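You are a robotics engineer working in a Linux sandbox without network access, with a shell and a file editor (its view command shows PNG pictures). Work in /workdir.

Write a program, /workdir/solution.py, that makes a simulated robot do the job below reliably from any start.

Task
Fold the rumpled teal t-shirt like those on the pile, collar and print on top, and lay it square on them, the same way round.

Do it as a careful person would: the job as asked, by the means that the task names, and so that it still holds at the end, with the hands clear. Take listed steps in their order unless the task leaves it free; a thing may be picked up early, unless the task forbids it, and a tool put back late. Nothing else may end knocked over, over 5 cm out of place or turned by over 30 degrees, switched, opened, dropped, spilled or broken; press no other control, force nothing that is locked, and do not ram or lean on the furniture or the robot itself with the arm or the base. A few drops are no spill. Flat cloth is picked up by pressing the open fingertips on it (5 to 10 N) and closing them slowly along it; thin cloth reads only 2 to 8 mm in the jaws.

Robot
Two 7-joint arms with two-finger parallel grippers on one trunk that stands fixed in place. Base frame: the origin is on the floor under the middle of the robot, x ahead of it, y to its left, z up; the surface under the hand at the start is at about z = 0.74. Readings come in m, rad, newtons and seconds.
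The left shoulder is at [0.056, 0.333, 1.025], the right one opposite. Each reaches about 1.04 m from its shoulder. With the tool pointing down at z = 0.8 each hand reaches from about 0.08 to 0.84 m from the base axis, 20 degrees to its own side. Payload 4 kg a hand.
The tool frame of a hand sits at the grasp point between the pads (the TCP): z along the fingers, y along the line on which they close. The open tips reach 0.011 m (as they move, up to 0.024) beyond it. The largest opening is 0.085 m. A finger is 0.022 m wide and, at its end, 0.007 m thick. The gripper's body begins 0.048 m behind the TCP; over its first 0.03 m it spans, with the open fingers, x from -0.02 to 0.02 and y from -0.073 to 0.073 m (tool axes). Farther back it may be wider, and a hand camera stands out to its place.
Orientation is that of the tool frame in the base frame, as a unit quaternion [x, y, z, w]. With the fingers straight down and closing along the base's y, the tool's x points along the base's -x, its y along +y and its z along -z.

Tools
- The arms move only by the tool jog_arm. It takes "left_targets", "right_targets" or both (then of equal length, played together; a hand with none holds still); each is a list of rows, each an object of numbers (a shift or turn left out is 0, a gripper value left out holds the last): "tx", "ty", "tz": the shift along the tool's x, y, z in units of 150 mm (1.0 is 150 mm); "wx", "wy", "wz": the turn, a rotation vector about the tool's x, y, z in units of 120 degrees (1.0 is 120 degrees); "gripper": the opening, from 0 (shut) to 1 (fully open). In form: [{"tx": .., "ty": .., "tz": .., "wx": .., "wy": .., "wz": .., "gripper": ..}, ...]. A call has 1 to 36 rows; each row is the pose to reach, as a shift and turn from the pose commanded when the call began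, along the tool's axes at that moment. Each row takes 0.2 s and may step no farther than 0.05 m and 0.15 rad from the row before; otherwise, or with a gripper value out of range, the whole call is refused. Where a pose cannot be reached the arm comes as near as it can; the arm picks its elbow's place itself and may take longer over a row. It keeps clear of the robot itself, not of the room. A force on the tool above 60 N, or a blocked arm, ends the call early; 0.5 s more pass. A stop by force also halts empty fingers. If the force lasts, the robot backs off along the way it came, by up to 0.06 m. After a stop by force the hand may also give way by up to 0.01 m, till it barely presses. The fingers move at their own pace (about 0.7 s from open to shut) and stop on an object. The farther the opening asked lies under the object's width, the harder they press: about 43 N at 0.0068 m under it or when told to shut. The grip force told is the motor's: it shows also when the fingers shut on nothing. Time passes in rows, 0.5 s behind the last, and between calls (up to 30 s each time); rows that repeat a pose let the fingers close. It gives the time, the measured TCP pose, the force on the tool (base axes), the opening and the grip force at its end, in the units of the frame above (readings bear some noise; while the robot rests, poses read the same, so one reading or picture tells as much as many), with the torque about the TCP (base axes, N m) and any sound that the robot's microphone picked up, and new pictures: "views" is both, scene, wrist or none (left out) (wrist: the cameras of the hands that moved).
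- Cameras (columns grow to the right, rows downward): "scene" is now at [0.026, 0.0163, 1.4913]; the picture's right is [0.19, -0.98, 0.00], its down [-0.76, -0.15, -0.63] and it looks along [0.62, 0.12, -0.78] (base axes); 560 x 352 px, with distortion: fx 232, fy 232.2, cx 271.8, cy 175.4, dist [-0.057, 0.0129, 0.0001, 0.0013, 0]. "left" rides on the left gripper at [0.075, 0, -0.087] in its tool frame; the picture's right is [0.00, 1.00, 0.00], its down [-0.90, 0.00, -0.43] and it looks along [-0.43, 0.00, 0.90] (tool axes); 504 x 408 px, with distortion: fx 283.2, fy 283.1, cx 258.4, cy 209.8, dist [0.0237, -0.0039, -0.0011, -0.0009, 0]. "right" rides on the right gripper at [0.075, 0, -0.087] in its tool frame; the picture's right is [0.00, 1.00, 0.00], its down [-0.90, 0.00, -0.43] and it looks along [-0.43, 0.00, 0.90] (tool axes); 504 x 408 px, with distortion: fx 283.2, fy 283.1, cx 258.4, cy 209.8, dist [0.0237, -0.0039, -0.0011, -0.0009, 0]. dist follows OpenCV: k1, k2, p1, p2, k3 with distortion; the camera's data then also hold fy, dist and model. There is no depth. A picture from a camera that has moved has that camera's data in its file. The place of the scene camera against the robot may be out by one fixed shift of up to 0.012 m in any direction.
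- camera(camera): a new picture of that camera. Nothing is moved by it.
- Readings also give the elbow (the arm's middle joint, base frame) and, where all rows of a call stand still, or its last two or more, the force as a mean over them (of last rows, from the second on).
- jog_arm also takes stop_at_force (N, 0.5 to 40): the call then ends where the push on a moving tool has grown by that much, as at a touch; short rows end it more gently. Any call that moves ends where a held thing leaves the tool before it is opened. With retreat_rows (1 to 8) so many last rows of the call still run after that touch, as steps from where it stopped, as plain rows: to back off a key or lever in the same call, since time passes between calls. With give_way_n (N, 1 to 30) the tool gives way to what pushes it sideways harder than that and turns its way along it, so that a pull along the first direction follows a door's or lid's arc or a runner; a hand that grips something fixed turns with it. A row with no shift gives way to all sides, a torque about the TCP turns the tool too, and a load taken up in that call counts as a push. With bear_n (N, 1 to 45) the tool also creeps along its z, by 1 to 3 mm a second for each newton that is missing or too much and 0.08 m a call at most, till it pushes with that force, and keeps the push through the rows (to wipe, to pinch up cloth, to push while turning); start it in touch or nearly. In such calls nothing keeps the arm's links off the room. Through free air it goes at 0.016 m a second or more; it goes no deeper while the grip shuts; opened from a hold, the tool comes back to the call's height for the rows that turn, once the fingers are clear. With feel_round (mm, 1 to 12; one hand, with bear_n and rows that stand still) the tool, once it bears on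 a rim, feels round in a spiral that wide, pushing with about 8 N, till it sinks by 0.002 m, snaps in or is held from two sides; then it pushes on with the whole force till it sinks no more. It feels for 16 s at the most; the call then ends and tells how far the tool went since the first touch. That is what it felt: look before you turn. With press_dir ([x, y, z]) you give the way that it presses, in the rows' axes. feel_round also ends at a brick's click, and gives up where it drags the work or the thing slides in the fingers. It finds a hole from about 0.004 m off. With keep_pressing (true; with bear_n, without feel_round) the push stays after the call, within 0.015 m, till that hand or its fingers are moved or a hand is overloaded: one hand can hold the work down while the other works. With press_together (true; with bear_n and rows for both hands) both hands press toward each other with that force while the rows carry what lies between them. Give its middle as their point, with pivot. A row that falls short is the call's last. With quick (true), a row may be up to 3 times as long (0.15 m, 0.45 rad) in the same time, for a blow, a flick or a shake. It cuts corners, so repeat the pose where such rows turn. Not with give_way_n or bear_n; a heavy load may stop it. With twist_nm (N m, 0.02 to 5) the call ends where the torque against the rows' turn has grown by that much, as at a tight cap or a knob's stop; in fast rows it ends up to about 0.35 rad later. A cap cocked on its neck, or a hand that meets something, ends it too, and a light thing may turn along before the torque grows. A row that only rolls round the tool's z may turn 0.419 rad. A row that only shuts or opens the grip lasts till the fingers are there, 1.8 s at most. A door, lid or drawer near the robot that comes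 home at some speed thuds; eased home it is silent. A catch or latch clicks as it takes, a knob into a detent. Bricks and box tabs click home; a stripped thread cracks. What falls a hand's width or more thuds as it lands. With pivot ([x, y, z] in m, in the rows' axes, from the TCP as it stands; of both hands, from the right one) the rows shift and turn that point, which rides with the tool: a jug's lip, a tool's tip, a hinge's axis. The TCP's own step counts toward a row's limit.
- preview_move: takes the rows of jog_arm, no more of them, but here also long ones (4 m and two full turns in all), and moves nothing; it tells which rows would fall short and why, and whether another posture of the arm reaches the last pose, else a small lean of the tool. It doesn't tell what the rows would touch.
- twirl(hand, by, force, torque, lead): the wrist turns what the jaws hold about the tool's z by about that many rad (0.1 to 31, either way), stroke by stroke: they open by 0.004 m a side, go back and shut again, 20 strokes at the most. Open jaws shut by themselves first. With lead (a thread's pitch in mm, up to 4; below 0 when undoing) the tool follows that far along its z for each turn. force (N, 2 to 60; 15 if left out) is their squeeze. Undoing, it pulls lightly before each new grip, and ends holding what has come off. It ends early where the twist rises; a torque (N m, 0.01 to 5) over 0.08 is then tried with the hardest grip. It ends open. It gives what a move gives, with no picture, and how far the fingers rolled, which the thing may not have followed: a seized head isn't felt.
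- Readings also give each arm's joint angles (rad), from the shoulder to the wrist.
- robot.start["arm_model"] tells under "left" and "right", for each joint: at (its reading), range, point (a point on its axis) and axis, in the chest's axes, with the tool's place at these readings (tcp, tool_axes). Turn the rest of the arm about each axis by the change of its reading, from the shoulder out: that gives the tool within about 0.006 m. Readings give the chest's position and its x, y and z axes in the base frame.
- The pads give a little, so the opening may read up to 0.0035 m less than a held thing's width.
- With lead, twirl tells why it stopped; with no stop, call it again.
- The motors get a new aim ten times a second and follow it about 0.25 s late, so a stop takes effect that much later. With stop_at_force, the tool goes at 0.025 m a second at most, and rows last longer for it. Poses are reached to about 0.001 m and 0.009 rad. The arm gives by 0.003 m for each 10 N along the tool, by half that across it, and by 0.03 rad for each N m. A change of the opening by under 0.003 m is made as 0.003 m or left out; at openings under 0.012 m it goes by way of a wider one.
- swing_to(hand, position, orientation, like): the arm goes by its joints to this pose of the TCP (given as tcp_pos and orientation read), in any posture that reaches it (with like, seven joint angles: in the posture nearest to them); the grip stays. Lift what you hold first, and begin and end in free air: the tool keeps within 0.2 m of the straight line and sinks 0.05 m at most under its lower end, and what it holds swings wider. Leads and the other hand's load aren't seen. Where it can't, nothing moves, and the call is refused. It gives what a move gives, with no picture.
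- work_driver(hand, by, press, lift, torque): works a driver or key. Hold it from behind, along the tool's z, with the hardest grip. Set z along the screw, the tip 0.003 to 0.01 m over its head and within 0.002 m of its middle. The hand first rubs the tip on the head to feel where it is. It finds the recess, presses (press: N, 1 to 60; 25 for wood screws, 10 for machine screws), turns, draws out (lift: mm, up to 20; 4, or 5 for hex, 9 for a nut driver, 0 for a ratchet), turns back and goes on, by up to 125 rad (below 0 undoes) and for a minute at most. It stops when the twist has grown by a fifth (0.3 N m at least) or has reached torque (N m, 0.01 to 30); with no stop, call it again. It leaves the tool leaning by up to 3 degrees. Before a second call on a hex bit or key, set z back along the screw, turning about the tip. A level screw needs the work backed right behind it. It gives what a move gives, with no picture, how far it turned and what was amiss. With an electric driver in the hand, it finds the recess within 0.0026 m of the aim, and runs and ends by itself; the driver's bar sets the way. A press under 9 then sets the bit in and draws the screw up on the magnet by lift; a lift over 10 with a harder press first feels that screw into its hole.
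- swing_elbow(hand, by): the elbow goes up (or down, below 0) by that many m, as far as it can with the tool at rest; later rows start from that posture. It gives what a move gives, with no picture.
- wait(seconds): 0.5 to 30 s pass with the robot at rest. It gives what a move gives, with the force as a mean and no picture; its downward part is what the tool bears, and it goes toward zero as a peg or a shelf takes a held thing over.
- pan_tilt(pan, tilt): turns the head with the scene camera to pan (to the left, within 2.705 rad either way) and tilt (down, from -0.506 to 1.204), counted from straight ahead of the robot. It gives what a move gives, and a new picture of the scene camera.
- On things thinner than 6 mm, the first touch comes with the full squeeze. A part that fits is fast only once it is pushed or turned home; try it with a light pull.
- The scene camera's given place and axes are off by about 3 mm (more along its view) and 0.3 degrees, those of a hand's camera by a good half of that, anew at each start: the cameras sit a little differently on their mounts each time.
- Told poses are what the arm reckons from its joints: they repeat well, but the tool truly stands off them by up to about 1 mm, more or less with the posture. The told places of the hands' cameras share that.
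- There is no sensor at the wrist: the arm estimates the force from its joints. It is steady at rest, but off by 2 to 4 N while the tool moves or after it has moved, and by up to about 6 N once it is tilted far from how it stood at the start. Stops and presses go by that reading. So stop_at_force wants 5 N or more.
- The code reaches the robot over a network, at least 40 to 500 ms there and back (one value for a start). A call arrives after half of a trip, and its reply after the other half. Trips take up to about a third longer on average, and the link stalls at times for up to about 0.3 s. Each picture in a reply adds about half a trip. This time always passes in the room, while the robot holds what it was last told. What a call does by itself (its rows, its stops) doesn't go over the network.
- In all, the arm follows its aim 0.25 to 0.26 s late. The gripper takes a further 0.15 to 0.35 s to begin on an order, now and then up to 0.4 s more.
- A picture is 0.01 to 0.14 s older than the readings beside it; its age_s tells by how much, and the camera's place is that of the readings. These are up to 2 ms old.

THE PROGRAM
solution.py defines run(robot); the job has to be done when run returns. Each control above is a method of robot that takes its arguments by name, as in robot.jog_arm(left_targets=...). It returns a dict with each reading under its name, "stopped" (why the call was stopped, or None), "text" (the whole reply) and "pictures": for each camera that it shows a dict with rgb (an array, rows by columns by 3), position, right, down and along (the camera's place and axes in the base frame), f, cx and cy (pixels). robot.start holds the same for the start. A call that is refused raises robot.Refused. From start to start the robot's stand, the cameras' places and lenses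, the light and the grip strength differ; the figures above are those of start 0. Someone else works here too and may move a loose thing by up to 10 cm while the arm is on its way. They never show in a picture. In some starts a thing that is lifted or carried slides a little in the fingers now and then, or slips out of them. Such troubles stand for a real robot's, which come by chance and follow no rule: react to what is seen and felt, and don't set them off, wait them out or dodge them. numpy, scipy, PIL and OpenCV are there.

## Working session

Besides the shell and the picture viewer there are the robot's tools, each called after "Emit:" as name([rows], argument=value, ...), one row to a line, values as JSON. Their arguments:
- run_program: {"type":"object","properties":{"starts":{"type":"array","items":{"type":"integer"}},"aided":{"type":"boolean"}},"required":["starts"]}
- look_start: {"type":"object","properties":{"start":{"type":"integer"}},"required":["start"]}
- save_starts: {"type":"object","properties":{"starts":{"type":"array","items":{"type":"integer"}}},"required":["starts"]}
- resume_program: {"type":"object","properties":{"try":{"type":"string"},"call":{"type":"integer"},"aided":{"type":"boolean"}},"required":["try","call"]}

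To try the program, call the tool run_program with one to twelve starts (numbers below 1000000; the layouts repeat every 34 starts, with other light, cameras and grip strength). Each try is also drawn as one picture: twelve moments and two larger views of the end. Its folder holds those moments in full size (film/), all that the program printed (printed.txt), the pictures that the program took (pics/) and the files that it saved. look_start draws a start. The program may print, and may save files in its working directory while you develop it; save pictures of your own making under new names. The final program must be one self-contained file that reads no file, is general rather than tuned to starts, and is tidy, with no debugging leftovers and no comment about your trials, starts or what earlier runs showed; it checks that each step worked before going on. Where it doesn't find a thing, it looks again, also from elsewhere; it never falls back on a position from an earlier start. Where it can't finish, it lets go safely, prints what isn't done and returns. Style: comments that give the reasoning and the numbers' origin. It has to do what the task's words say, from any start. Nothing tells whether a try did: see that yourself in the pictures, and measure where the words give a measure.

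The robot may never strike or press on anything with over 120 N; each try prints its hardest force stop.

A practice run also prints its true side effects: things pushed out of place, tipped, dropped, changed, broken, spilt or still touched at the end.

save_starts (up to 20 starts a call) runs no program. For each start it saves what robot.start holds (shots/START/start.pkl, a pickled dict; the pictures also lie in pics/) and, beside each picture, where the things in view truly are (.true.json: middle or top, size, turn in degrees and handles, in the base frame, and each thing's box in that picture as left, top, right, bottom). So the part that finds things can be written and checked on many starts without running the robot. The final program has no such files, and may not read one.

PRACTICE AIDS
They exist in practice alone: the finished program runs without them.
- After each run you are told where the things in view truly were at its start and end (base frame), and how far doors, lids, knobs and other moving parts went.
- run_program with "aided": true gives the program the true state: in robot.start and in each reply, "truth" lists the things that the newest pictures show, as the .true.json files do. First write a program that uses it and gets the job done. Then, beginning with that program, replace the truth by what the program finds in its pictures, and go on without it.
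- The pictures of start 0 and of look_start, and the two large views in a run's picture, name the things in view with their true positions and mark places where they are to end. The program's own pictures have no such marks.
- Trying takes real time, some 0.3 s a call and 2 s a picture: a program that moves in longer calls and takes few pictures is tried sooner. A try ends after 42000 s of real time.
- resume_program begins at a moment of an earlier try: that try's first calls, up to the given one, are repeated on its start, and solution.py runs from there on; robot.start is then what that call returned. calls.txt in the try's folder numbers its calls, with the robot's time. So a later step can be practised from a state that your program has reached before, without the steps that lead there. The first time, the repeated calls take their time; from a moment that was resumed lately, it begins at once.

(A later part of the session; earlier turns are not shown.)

View /workdir/dev/t.png

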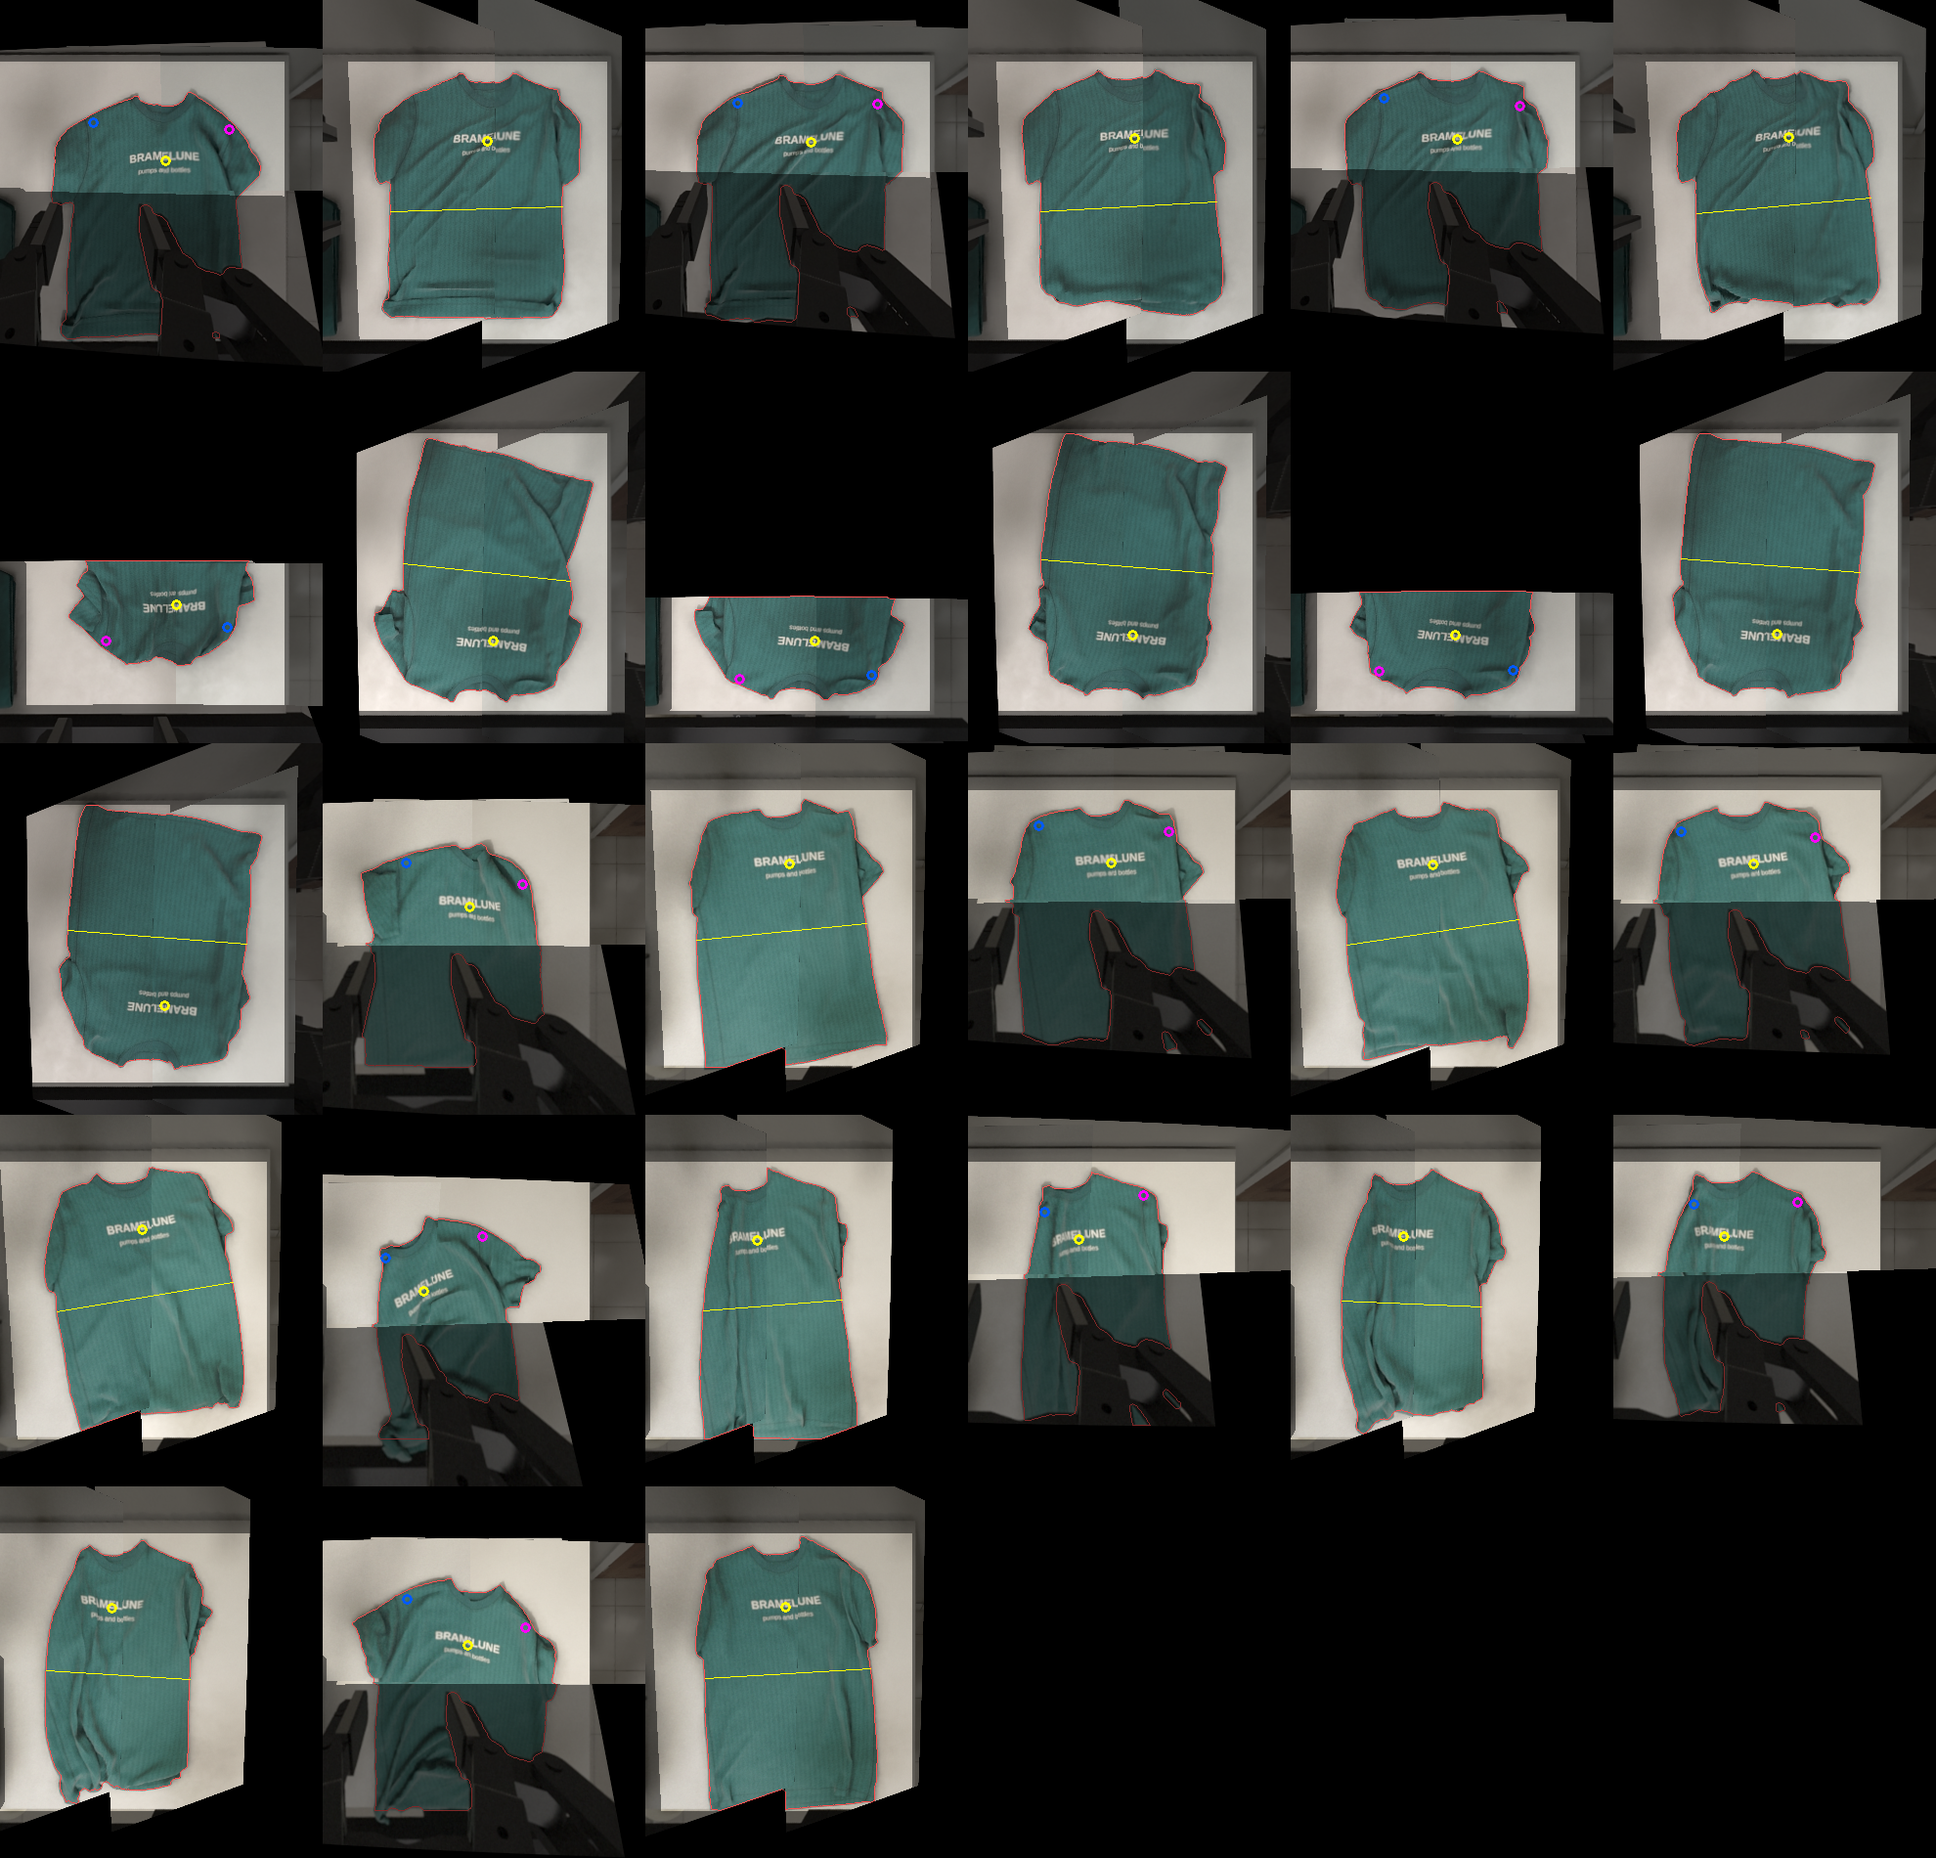

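```bash
cd /workdir/dev; cat > v14.py <<'E'
import sys,glob,re
from PIL import Image,ImageDraw
run=f'/workdir/runs/{sys.argv[1]}_start{sys.argv[2]}'; a,b=map(int,sys.argv[3].split(':'))
fs=[f for f in sorted(glob.glob(run+'/pics/*_scene.png')) if a<=int(f.split('/')[-1][:3])<=b]
w,h=400,290; cols=5
S=Image.new('RGB',(w*cols,h*-(-len(fs)//cols)))
for k,f in enumerate(fs):
    im=Image.open(f).convert('RGB').crop((70,20,470,310)); ImageDraw.Draw(im).text((3,3),f.split('/')[-1][:3],fill=(255,0,0)); S.paste(im,(w*(k%cols),h*(k//cols)))
S.save('t.png')
E
ls ../runs/015_start129/pics/*_scene.png | wc -l; ls ../runs/015_start129/pics | tail -3; grep -v '^      ' ../runs/015_start129/log.txt | sed -n '/^79 /,/^120 /p' | cut -c1-140; python v14.py 015 129 82:116
```

```text
137
139_scene.png
140_scene.json
140_scene.png
79 [287.6|12261] L[0.621, 0.232, 1.154] F[0, 1, -1] o45.2 R[0.604, -0.1, 1.162] F[-2, -2, -1] o44.8 
== shoulders False [0.31] None
== shake_out -> False spread 288
80 [292.2|12274] L[0.419, 0.421, 1.055] F[1, 1, -1] o45.2 R[0.42, -0.421, 1.065] F[-1, -1, 0] o44.8 
81 [296.6|12288] L[0.691, 0.146, 0.969] F[0, 2, -1] o45.2 R[0.42, -0.421, 1.065] F[-1, -1, 1] o44.8 
82 [298.8|12295] L[0.7, 0.204, 0.88] F[0, 1, 0] o45.2 R[0.42, -0.421, 1.065] F[-1, -1, 1] o44.8 
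83 [301.0|12308] L[0.696, 0.22, 0.768] F[0, 0, 0] o45.2 R[0.42, -0.421, 1.065] F[-1, -1, 1] o44.8 
84 [304.5|12404] L[0.698, 0.22, 0.766] F[1, 1, 8] o7.2 R[0.419, -0.421, 1.065] F[-1, -1, 1] o44.8 
== grip [7.2]
85 [313.6|12700] L[0.552, 0.274, 1.05] F[-1, 1, -2] o3.6 R[0.418, -0.421, 1.064] F[-1, -1, -1] o44.8 
86 [317.2|12804] L[0.552, 0.274, 1.05] F[-1, 1, -1] o3.6 R[0.496, -0.211, 0.933] F[-3, -1, 1] o44.8 
87 [319.7|12919] L[0.552, 0.274, 1.05] F[-1, 1, -1] o3.6 R[0.495, -0.22, 0.769] F[0, 0, 1] o44.8 
88 [323.2|13094] L[0.551, 0.274, 1.05] F[-1, 1, -1] o3.6 R[0.498, -0.22, 0.768] F[-1, 1, 8] o6.8 
== grip [6.8]
89 [327.9|13319] L[0.684, 0.36, 1.236] F[-1, 0, -2] o3.6 R[0.786, -0.068, 1.231] F[-2, 2, 0] o5.9 
90 [334.3|13536] L[0.655, 0.468, 1.237] F[1, -4, -1] o3.6 R[0.815, -0.174, 1.231] F[-2, 6, -1] o6.8 stopped in row 26 (right hand): the forc
91 [335.9|13585] L[0.656, 0.454, 1.243] F[1, -2, -1] o3.6 R[0.812, -0.164, 1.238] F[-2, 2, 0] o6.5 
== span 0.633
92 [340.2|13738] L[0.204, 0.335, 0.826] F[2, -1, 0] o3.6 R[0.365, -0.284, 0.824] F[0, 1, 0] o6.5 
93 [344.7|13895] L[0.205, 0.336, 0.826] F[1, 1, -1] o3.2 R[0.42, -0.421, 1.062] F[-3, 1, -1] o44.8 
94 [353.4|14151] L[0.548, 0.279, 1.054] F[-1, 0, -1] o3.2 R[0.42, -0.421, 1.062] F[-3, 0, -1] o44.8 
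95 [358.2|14304] L[0.548, 0.279, 1.054] F[0, 1, -1] o3.2 R[0.555, -0.203, 0.932] F[-2, 1, 0] o44.8 
96 [360.6|14359] L[0.548, 0.279, 1.054] F[0, 0, -1] o3.2 R[0.538, -0.205, 0.769] F[-1, 0, 1] o44.8 
97 [364.1|14514] L[0.548, 0.279, 1.054] F[0, 0, -1] o3.2 R[0.539, -0.205, 0.769] F[-2, 0, 8] o8.8 
== grip [8.8]
98 [368.6|14672] L[0.68, 0.363, 1.242] F[-1, 0, -1] o3.2 R[0.788, -0.073, 1.232] F[-2, 0, -1] o7.9 
99 [373.9|14823] L[0.657, 0.448, 1.242] F[1, -3, 0] o3.6 R[0.81, -0.156, 1.232] F[-1, 5, -2] o6.8 stopped in row 21 (right hand): the force 
100 [375.3|14885] L[0.661, 0.435, 1.244] F[0, -1, 0] o3.6 R[0.807, -0.145, 1.238] F[-2, 2, -1] o6.5 
== span 0.593
101 [379.7|15091] L[0.211, 0.315, 0.826] F[1, -2, -1] o3.6 R[0.36, -0.266, 0.824] F[-2, 3, 0] o6.5 
102 [384.3|15271] L[0.212, 0.315, 0.826] F[0, 0, -1] o3.2 R[0.421, -0.422, 1.062] F[-1, 2, 0] o45.2 
103 [388.9|15440] L[0.212, 0.315, 0.826] F[0, 0, -2] o3.2 R[0.521, 0.117, 0.93] F[-2, 1, 0] o45.2 
104 [392.0|15531] L[0.212, 0.315, 0.826] F[0, 0, -2] o3.2 R[0.514, 0.116, 0.769] F[-1, 1, 0] o45.2 
105 [395.5|15776] L[0.212, 0.315, 0.826] F[0, 0, -2] o3.2 R[0.516, 0.117, 0.766] F[-2, 0, 7] o5.6 
== grip [5.6]
106 [400.0|15943] L[0.688, 0.332, 1.242] F[1, 0, -2] o3.2 R[0.78, -0.04, 1.229] F[-2, 1, -1] o3.6 
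107 [403.5|16054] L[0.677, 0.372, 1.241] F[1, -3, -1] o3.6 R[0.789, -0.077, 1.23] F[-2, 6, 0] o4.0 stopped in row 11 (right hand): the force
108 [404.8|16088] L[0.681, 0.358, 1.243] F[0, 0, -2] o3.6 R[0.787, -0.069, 1.236] F[-2, 2, -1] o3.6 
== span 0.429
109 [409.3|16201] L[0.231, 0.233, 0.825] F[2, -2, 0] o3.6 R[0.339, -0.187, 0.824] F[-2, 2, 0] o3.6 
110 [414.2|16330] L[0.419, 0.423, 1.064] F[0, 1, -1] o46.1 R[0.34, -0.187, 0.824] F[-2, 1, 1] o3.6 
111 [418.4|16441] L[0.658, 0.055, 0.931] F[1, 1, 0] o46.1 R[0.34, -0.187, 0.824] F[-1, 2, 1] o3.6 
112 [421.7|16555] L[0.632, 0.048, 0.77] F[-1, 1, 2] o45.2 R[0.34, -0.187, 0.824] F[-1, 2, 0] o3.6 
113 [425.2|16707] L[0.634, 0.046, 0.771] F[-1, -1, 9] o8.8 R[0.34, -0.187, 0.824] F[-1, 1, 1] o3.6 
== grip [8.8]
== hem [0.395, 0.141] tries 3
114 [430.5|16984] L[0.602, 0.15, 1.458] F[1, 1, -2] o6.8 R[0.6, -0.184, 1.465] F[-1, 1, -1] o3.6 
115 [435.9|17235] L[0.6, 0.235, 1.46] F[0, -3, -2] o7.6 R[0.6, -0.27, 1.467] F[-1, 6, 1] o4.0 stopped in row 19 (right hand): the force on t
116 [437.2|17278] L[0.602, 0.225, 1.465] F[0, 1, -2] o7.2 R[0.601, -0.256, 1.465] F[-2, 2, 0] o4.0 
== span 0.469
117 [439.9|17360] L[0.326, 0.226, 1.467] F[1, 0, -2] o7.2 R[0.324, -0.254, 1.467] F[-1, 2, 0] o3.6 
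118 [444.8|17544] L[0.873, 0.227, 0.908] F[0, -2, -1] o7.2 R[0.872, -0.26, 0.907] F[-1, 5, 0] o4.0 
119 [450.3|17651] L[0.42, 0.424, 1.063] F[-1, 1, -1] o43.9 R[0.419, -0.426, 1.063] F[-1, 0, -1] o45.2 
== spread -> None spread 450
120 [451.6|17655] L[0.42, 0.423, 1.063] F[-1, 1, -1] o43.9 R[0.419, -0.426, 1.063] F[-1, 0, -1] o45.2 
```

View /workdir/dev/t.png

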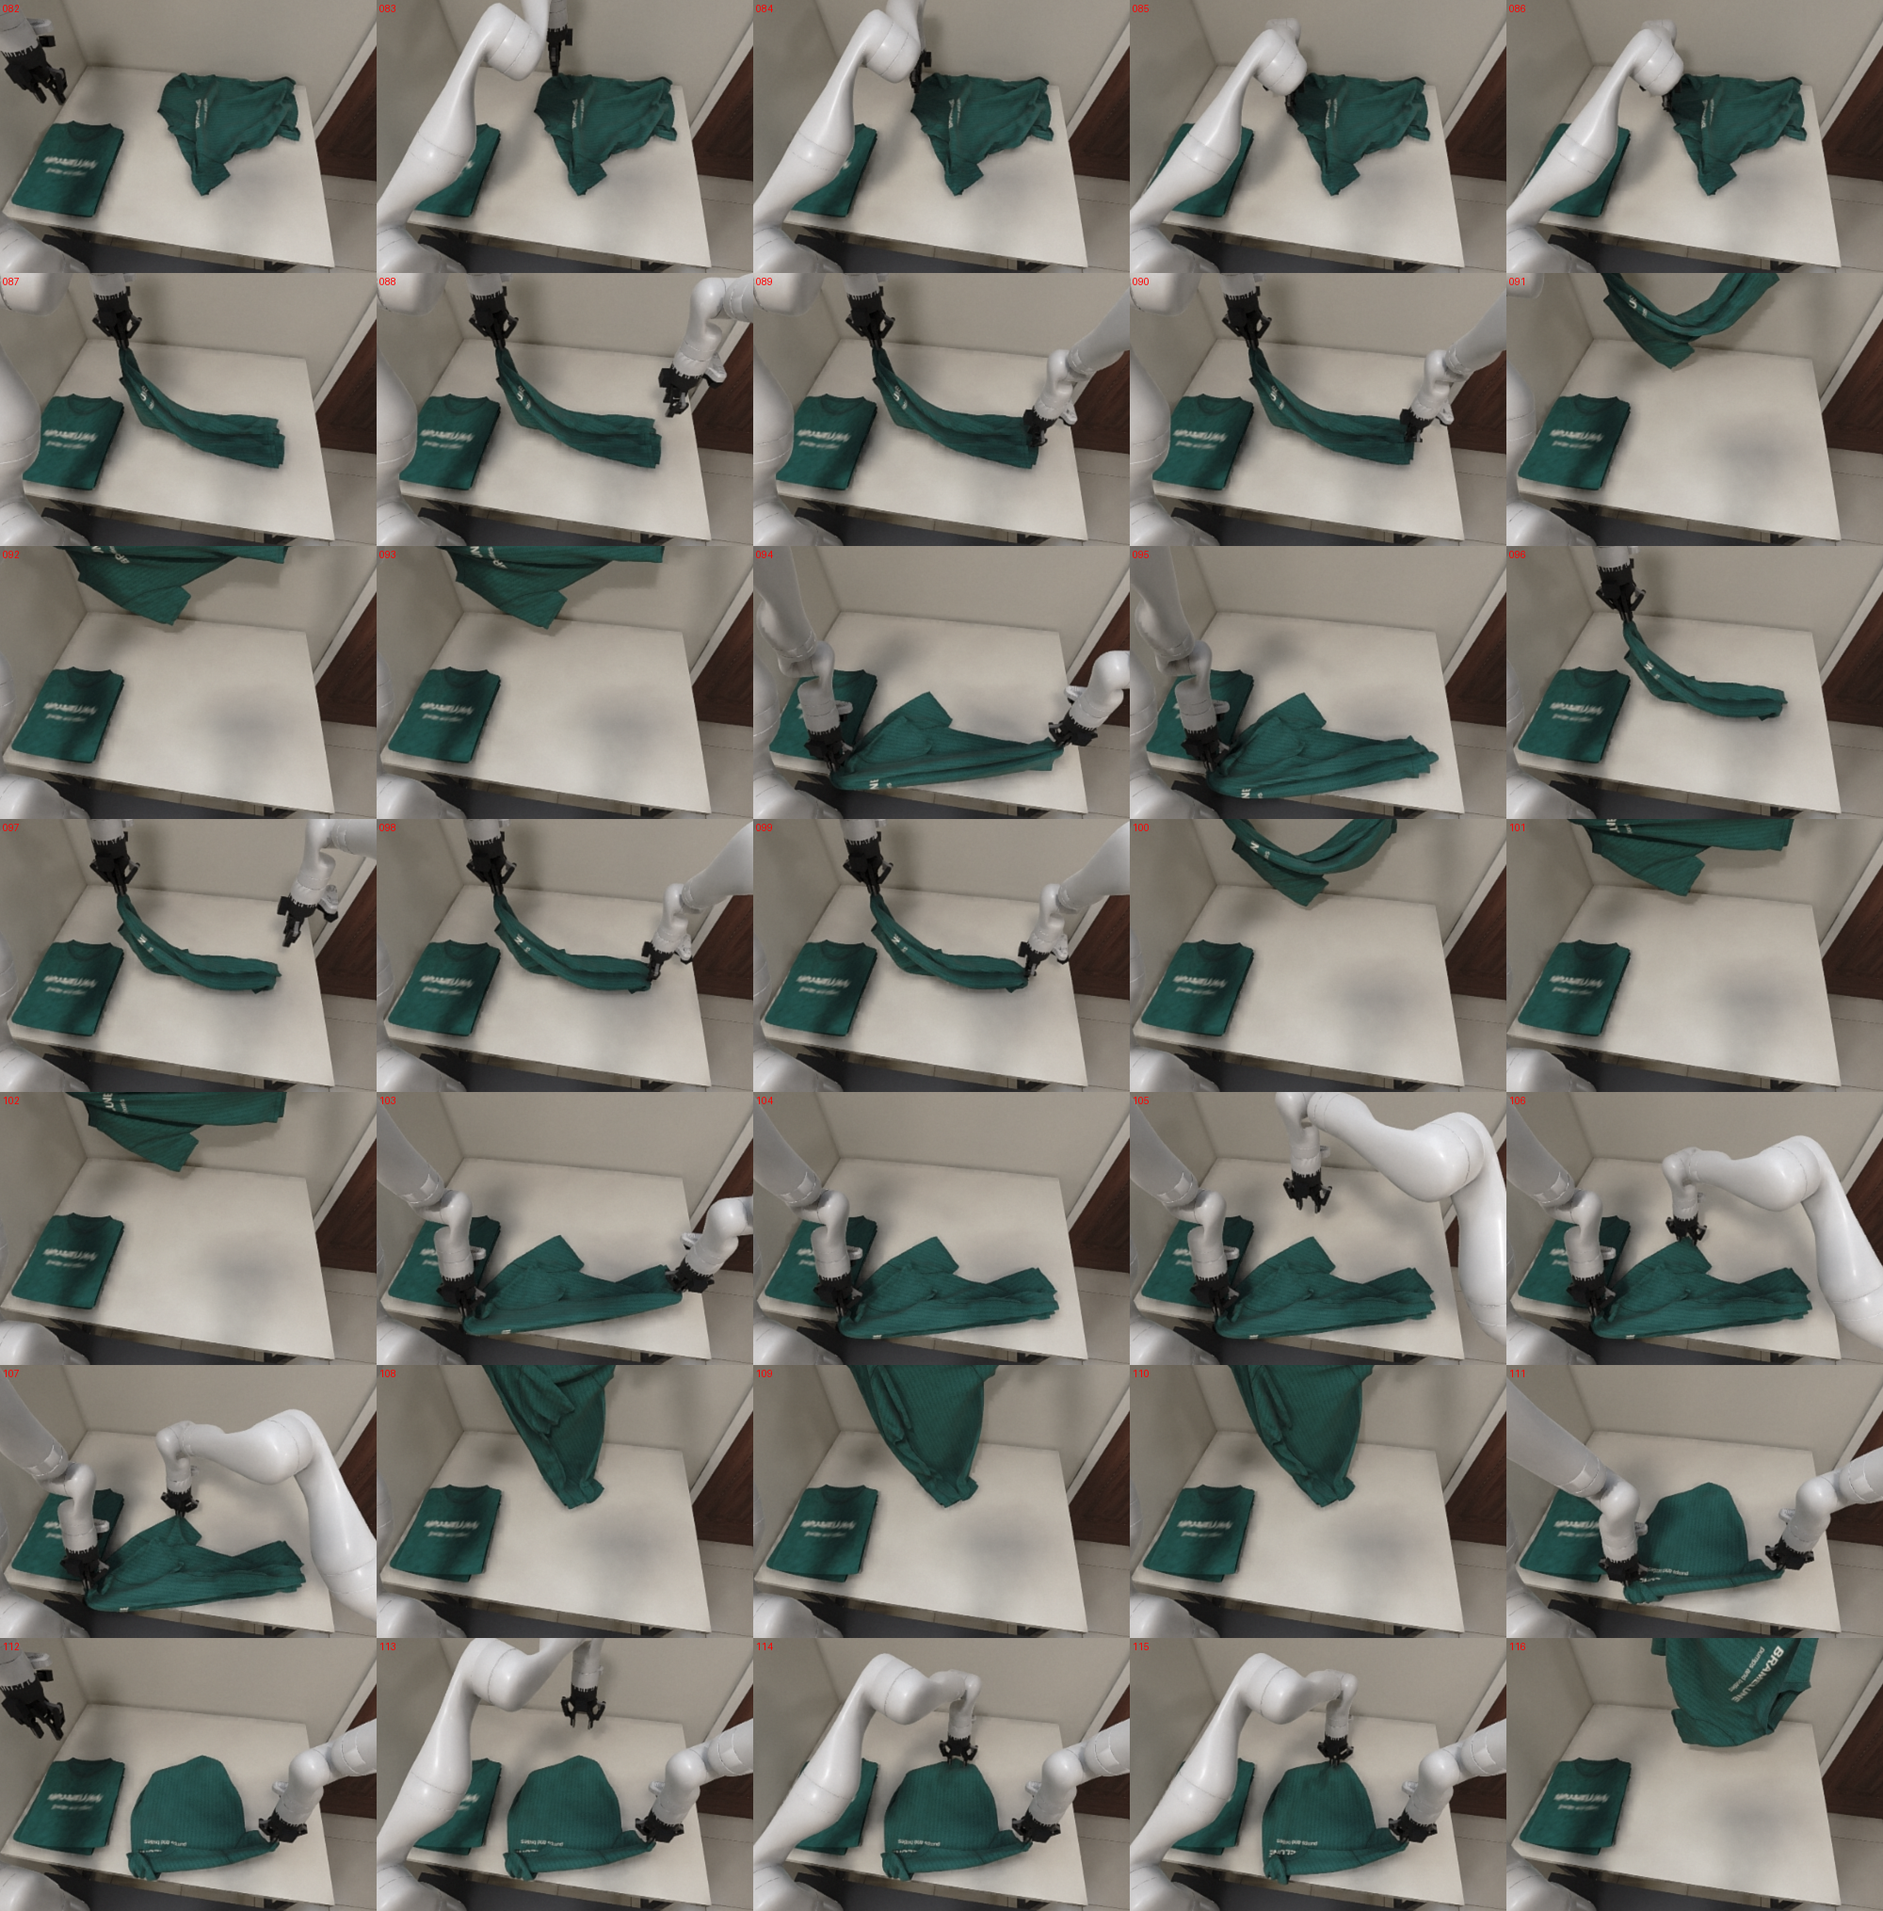

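```bash
cd /workdir/runs; grep -l "left the tool" */log.txt | while read f; do echo "## $f  end $(grep -E '^(\[|[0-9]+ \[)' $f | tail -1 | cut -d']' -f1)"; grep -v '^      ' $f | grep -B2 "left the tool" | grep -v raised | cut -c1-150; done | head -90; ls -d 0*/ | cut -d_ -f1 | uniq -c | tr '\n' ' '
```

```text
## 009_start1/log.txt  end [224.1|6952
[95.4|3243] L[0.62, 0.243, 1.277] F[1, -27, 0] o3.9 R[0.616, -0.153, 1.275] F[1, 25, -1] o5.5 
[98.0|3366] L[0.908, 0.241, 1.33] F[2, -25, 10] o4.4 R[0.91, -0.148, 1.411] F[-2, 25, -9] o5.3 
[102.8|3604] L[0.429, 0.274, 0.832] F[-1, -2, 2] o0.0 R[0.342, -0.179, 0.846] F[-2, 0, 1] o3.7 stopped in row 19 (left hand): the held thing left the 
## 009_start6/log.txt  end [126.7|4173
[101.1|3588] L[0.625, 0.256, 1.274] F[-1, -20, 0] o4.4 R[0.62, -0.172, 1.274] F[-2, 21, -2] o7.2 
[103.8|3744] L[0.913, 0.25, 1.329] F[0, -21, 8] o4.8 R[0.915, -0.17, 1.414] F[-3, 22, -6] o6.8 
[108.0|3944] L[0.52, 0.277, 0.924] F[0, 0, 1] o2.4 R[0.453, -0.189, 0.952] F[-2, 0, 1] o0.0 stopped in row 16 (right hand): the held thing left the to
## 011_start18/log.txt  end [136.3|5566
[110.1|4140] L[0.237, 0.355, 0.8] F[-1, 1, 2] o4.4 R[0.512, 0.004, 0.747] F[0, 0, 0] o45.6 
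[113.2|4300] L[0.236, 0.355, 0.8] F[-1, 1, 2] o4.4 R[0.514, 0.006, 0.743] F[-1, -1, 9] o8.0 
[116.3|4439] L[0.535, 0.391, 1.062] F[-2, 0, -1] o4.4 R[0.712, -0.007, 1.034] F[1, 2, 0] o0.0 stopped in row 10 (right hand): the held thing left the 
## 013_start26/log.txt  end [107.4|3991
[88.2|2915] L[0.334, 0.184, 0.799] F[-1, 1, 2] o6.0 R[0.525, 0.013, 0.742] F[0, -2, 8] o6.0 
== both
[90.0|3017] L[0.394, 0.17, 0.935] F[0, 0, 2] o6.0 R[0.545, -0.021, 0.885] F[2, -2, 0] o0.0 stopped in row 4 (right hand): the held thing left the tool
## 014_start32/log.txt  end [316.8|9859
[231.5|8768] L[0.488, 0.584, 0.822] F[1, 0, 1] o70.4 R[0.419, -0.42, 1.034] F[-1, 0, 0] o45.2 
[234.2|8862] L[0.488, 0.584, 0.787] F[1, 0, 5] o70.4 R[0.419, -0.42, 1.034] F[-1, 0, 0] o45.2 stopped in row 9 (left hand): the force on the tool chan
[235.5|8927] L[0.488, 0.585, 0.866] F[0, 0, 1] o70.4 R[0.419, -0.42, 1.034] F[-1, 1, 0] o45.2 stopped in row 2 (left hand): the held thing left the to
## 014_start33/log.txt  end [166.5|6596
[145.2|5212] L[0.543, 0.198, 0.746] F[-1, 0, 0] o45.2 R[0.54, -0.217, 0.746] F[-2, 0, 0] o45.2 
[148.4|5436] L[0.543, 0.197, 0.742] F[-2, 1, 7] o4.1 R[0.542, -0.217, 0.741] F[-1, 0, 9] o7.1 
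[149.9|5513] L[0.541, 0.199, 0.922] F[-2, -1, -1] o4.1 R[0.54, -0.217, 0.922] F[-1, 0, 1] o0.0 stopped in row 5 (right hand): the held thing left the 
## 014_start34/log.txt  end [385.7|13102
[234.0|9042] L[0.479, 0.682, 0.818] F[-1, 0, 2] o70.5 R[0.421, -0.42, 1.036] F[1, -1, 0] o45.3 
[236.6|9167] L[0.479, 0.682, 0.789] F[0, -1, 4] o70.8 R[0.421, -0.42, 1.036] F[0, 0, 0] o45.3 stopped in row 10 (left hand): the force on the tool cha
[237.8|9231] L[0.479, 0.682, 0.862] F[-1, -2, 0] o70.5 R[0.421, -0.42, 1.036] F[0, 1, -1] o45.3 stopped in row 2 (left hand): the held thing left the 
## 015_start129/log.txt  end 138 [523.1|19164
50 [176.3|7634] L[0.541, 0.177, 0.766] F[0, 1, 9] o6.8 R[0.548, -0.201, 0.767] F[-1, 1, 8] o7.9 
== grip [6.8, 7.9]
51 [178.4|7766] L[0.54, 0.177, 0.935] F[1, 1, -2] o3.6 R[0.547, -0.203, 0.934] F[-1, 1, -2] o0.0 stopped in row 4 (right hand): the held thing left th
--
== grip [7.9]
131 [494.3|18627] L[0.787, 0.038, 1.231] F[-2, 1, -1] o6.5 R[0.682, -0.389, 1.236] F[-3, 2, -2] o2.9 
132 [501.1|18810] L[0.822, 0.171, 1.231] F[0, 2, -1] o0.0 R[0.647, -0.523, 1.237] F[-2, 2, -1] o2.9 stopped in row 28 (left hand): the held thing left
      1 002       1 004       6 005       5 006      12 007      12 008      12 009       5 010      12 011       6 012      12 013      12 014      12 015 
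```

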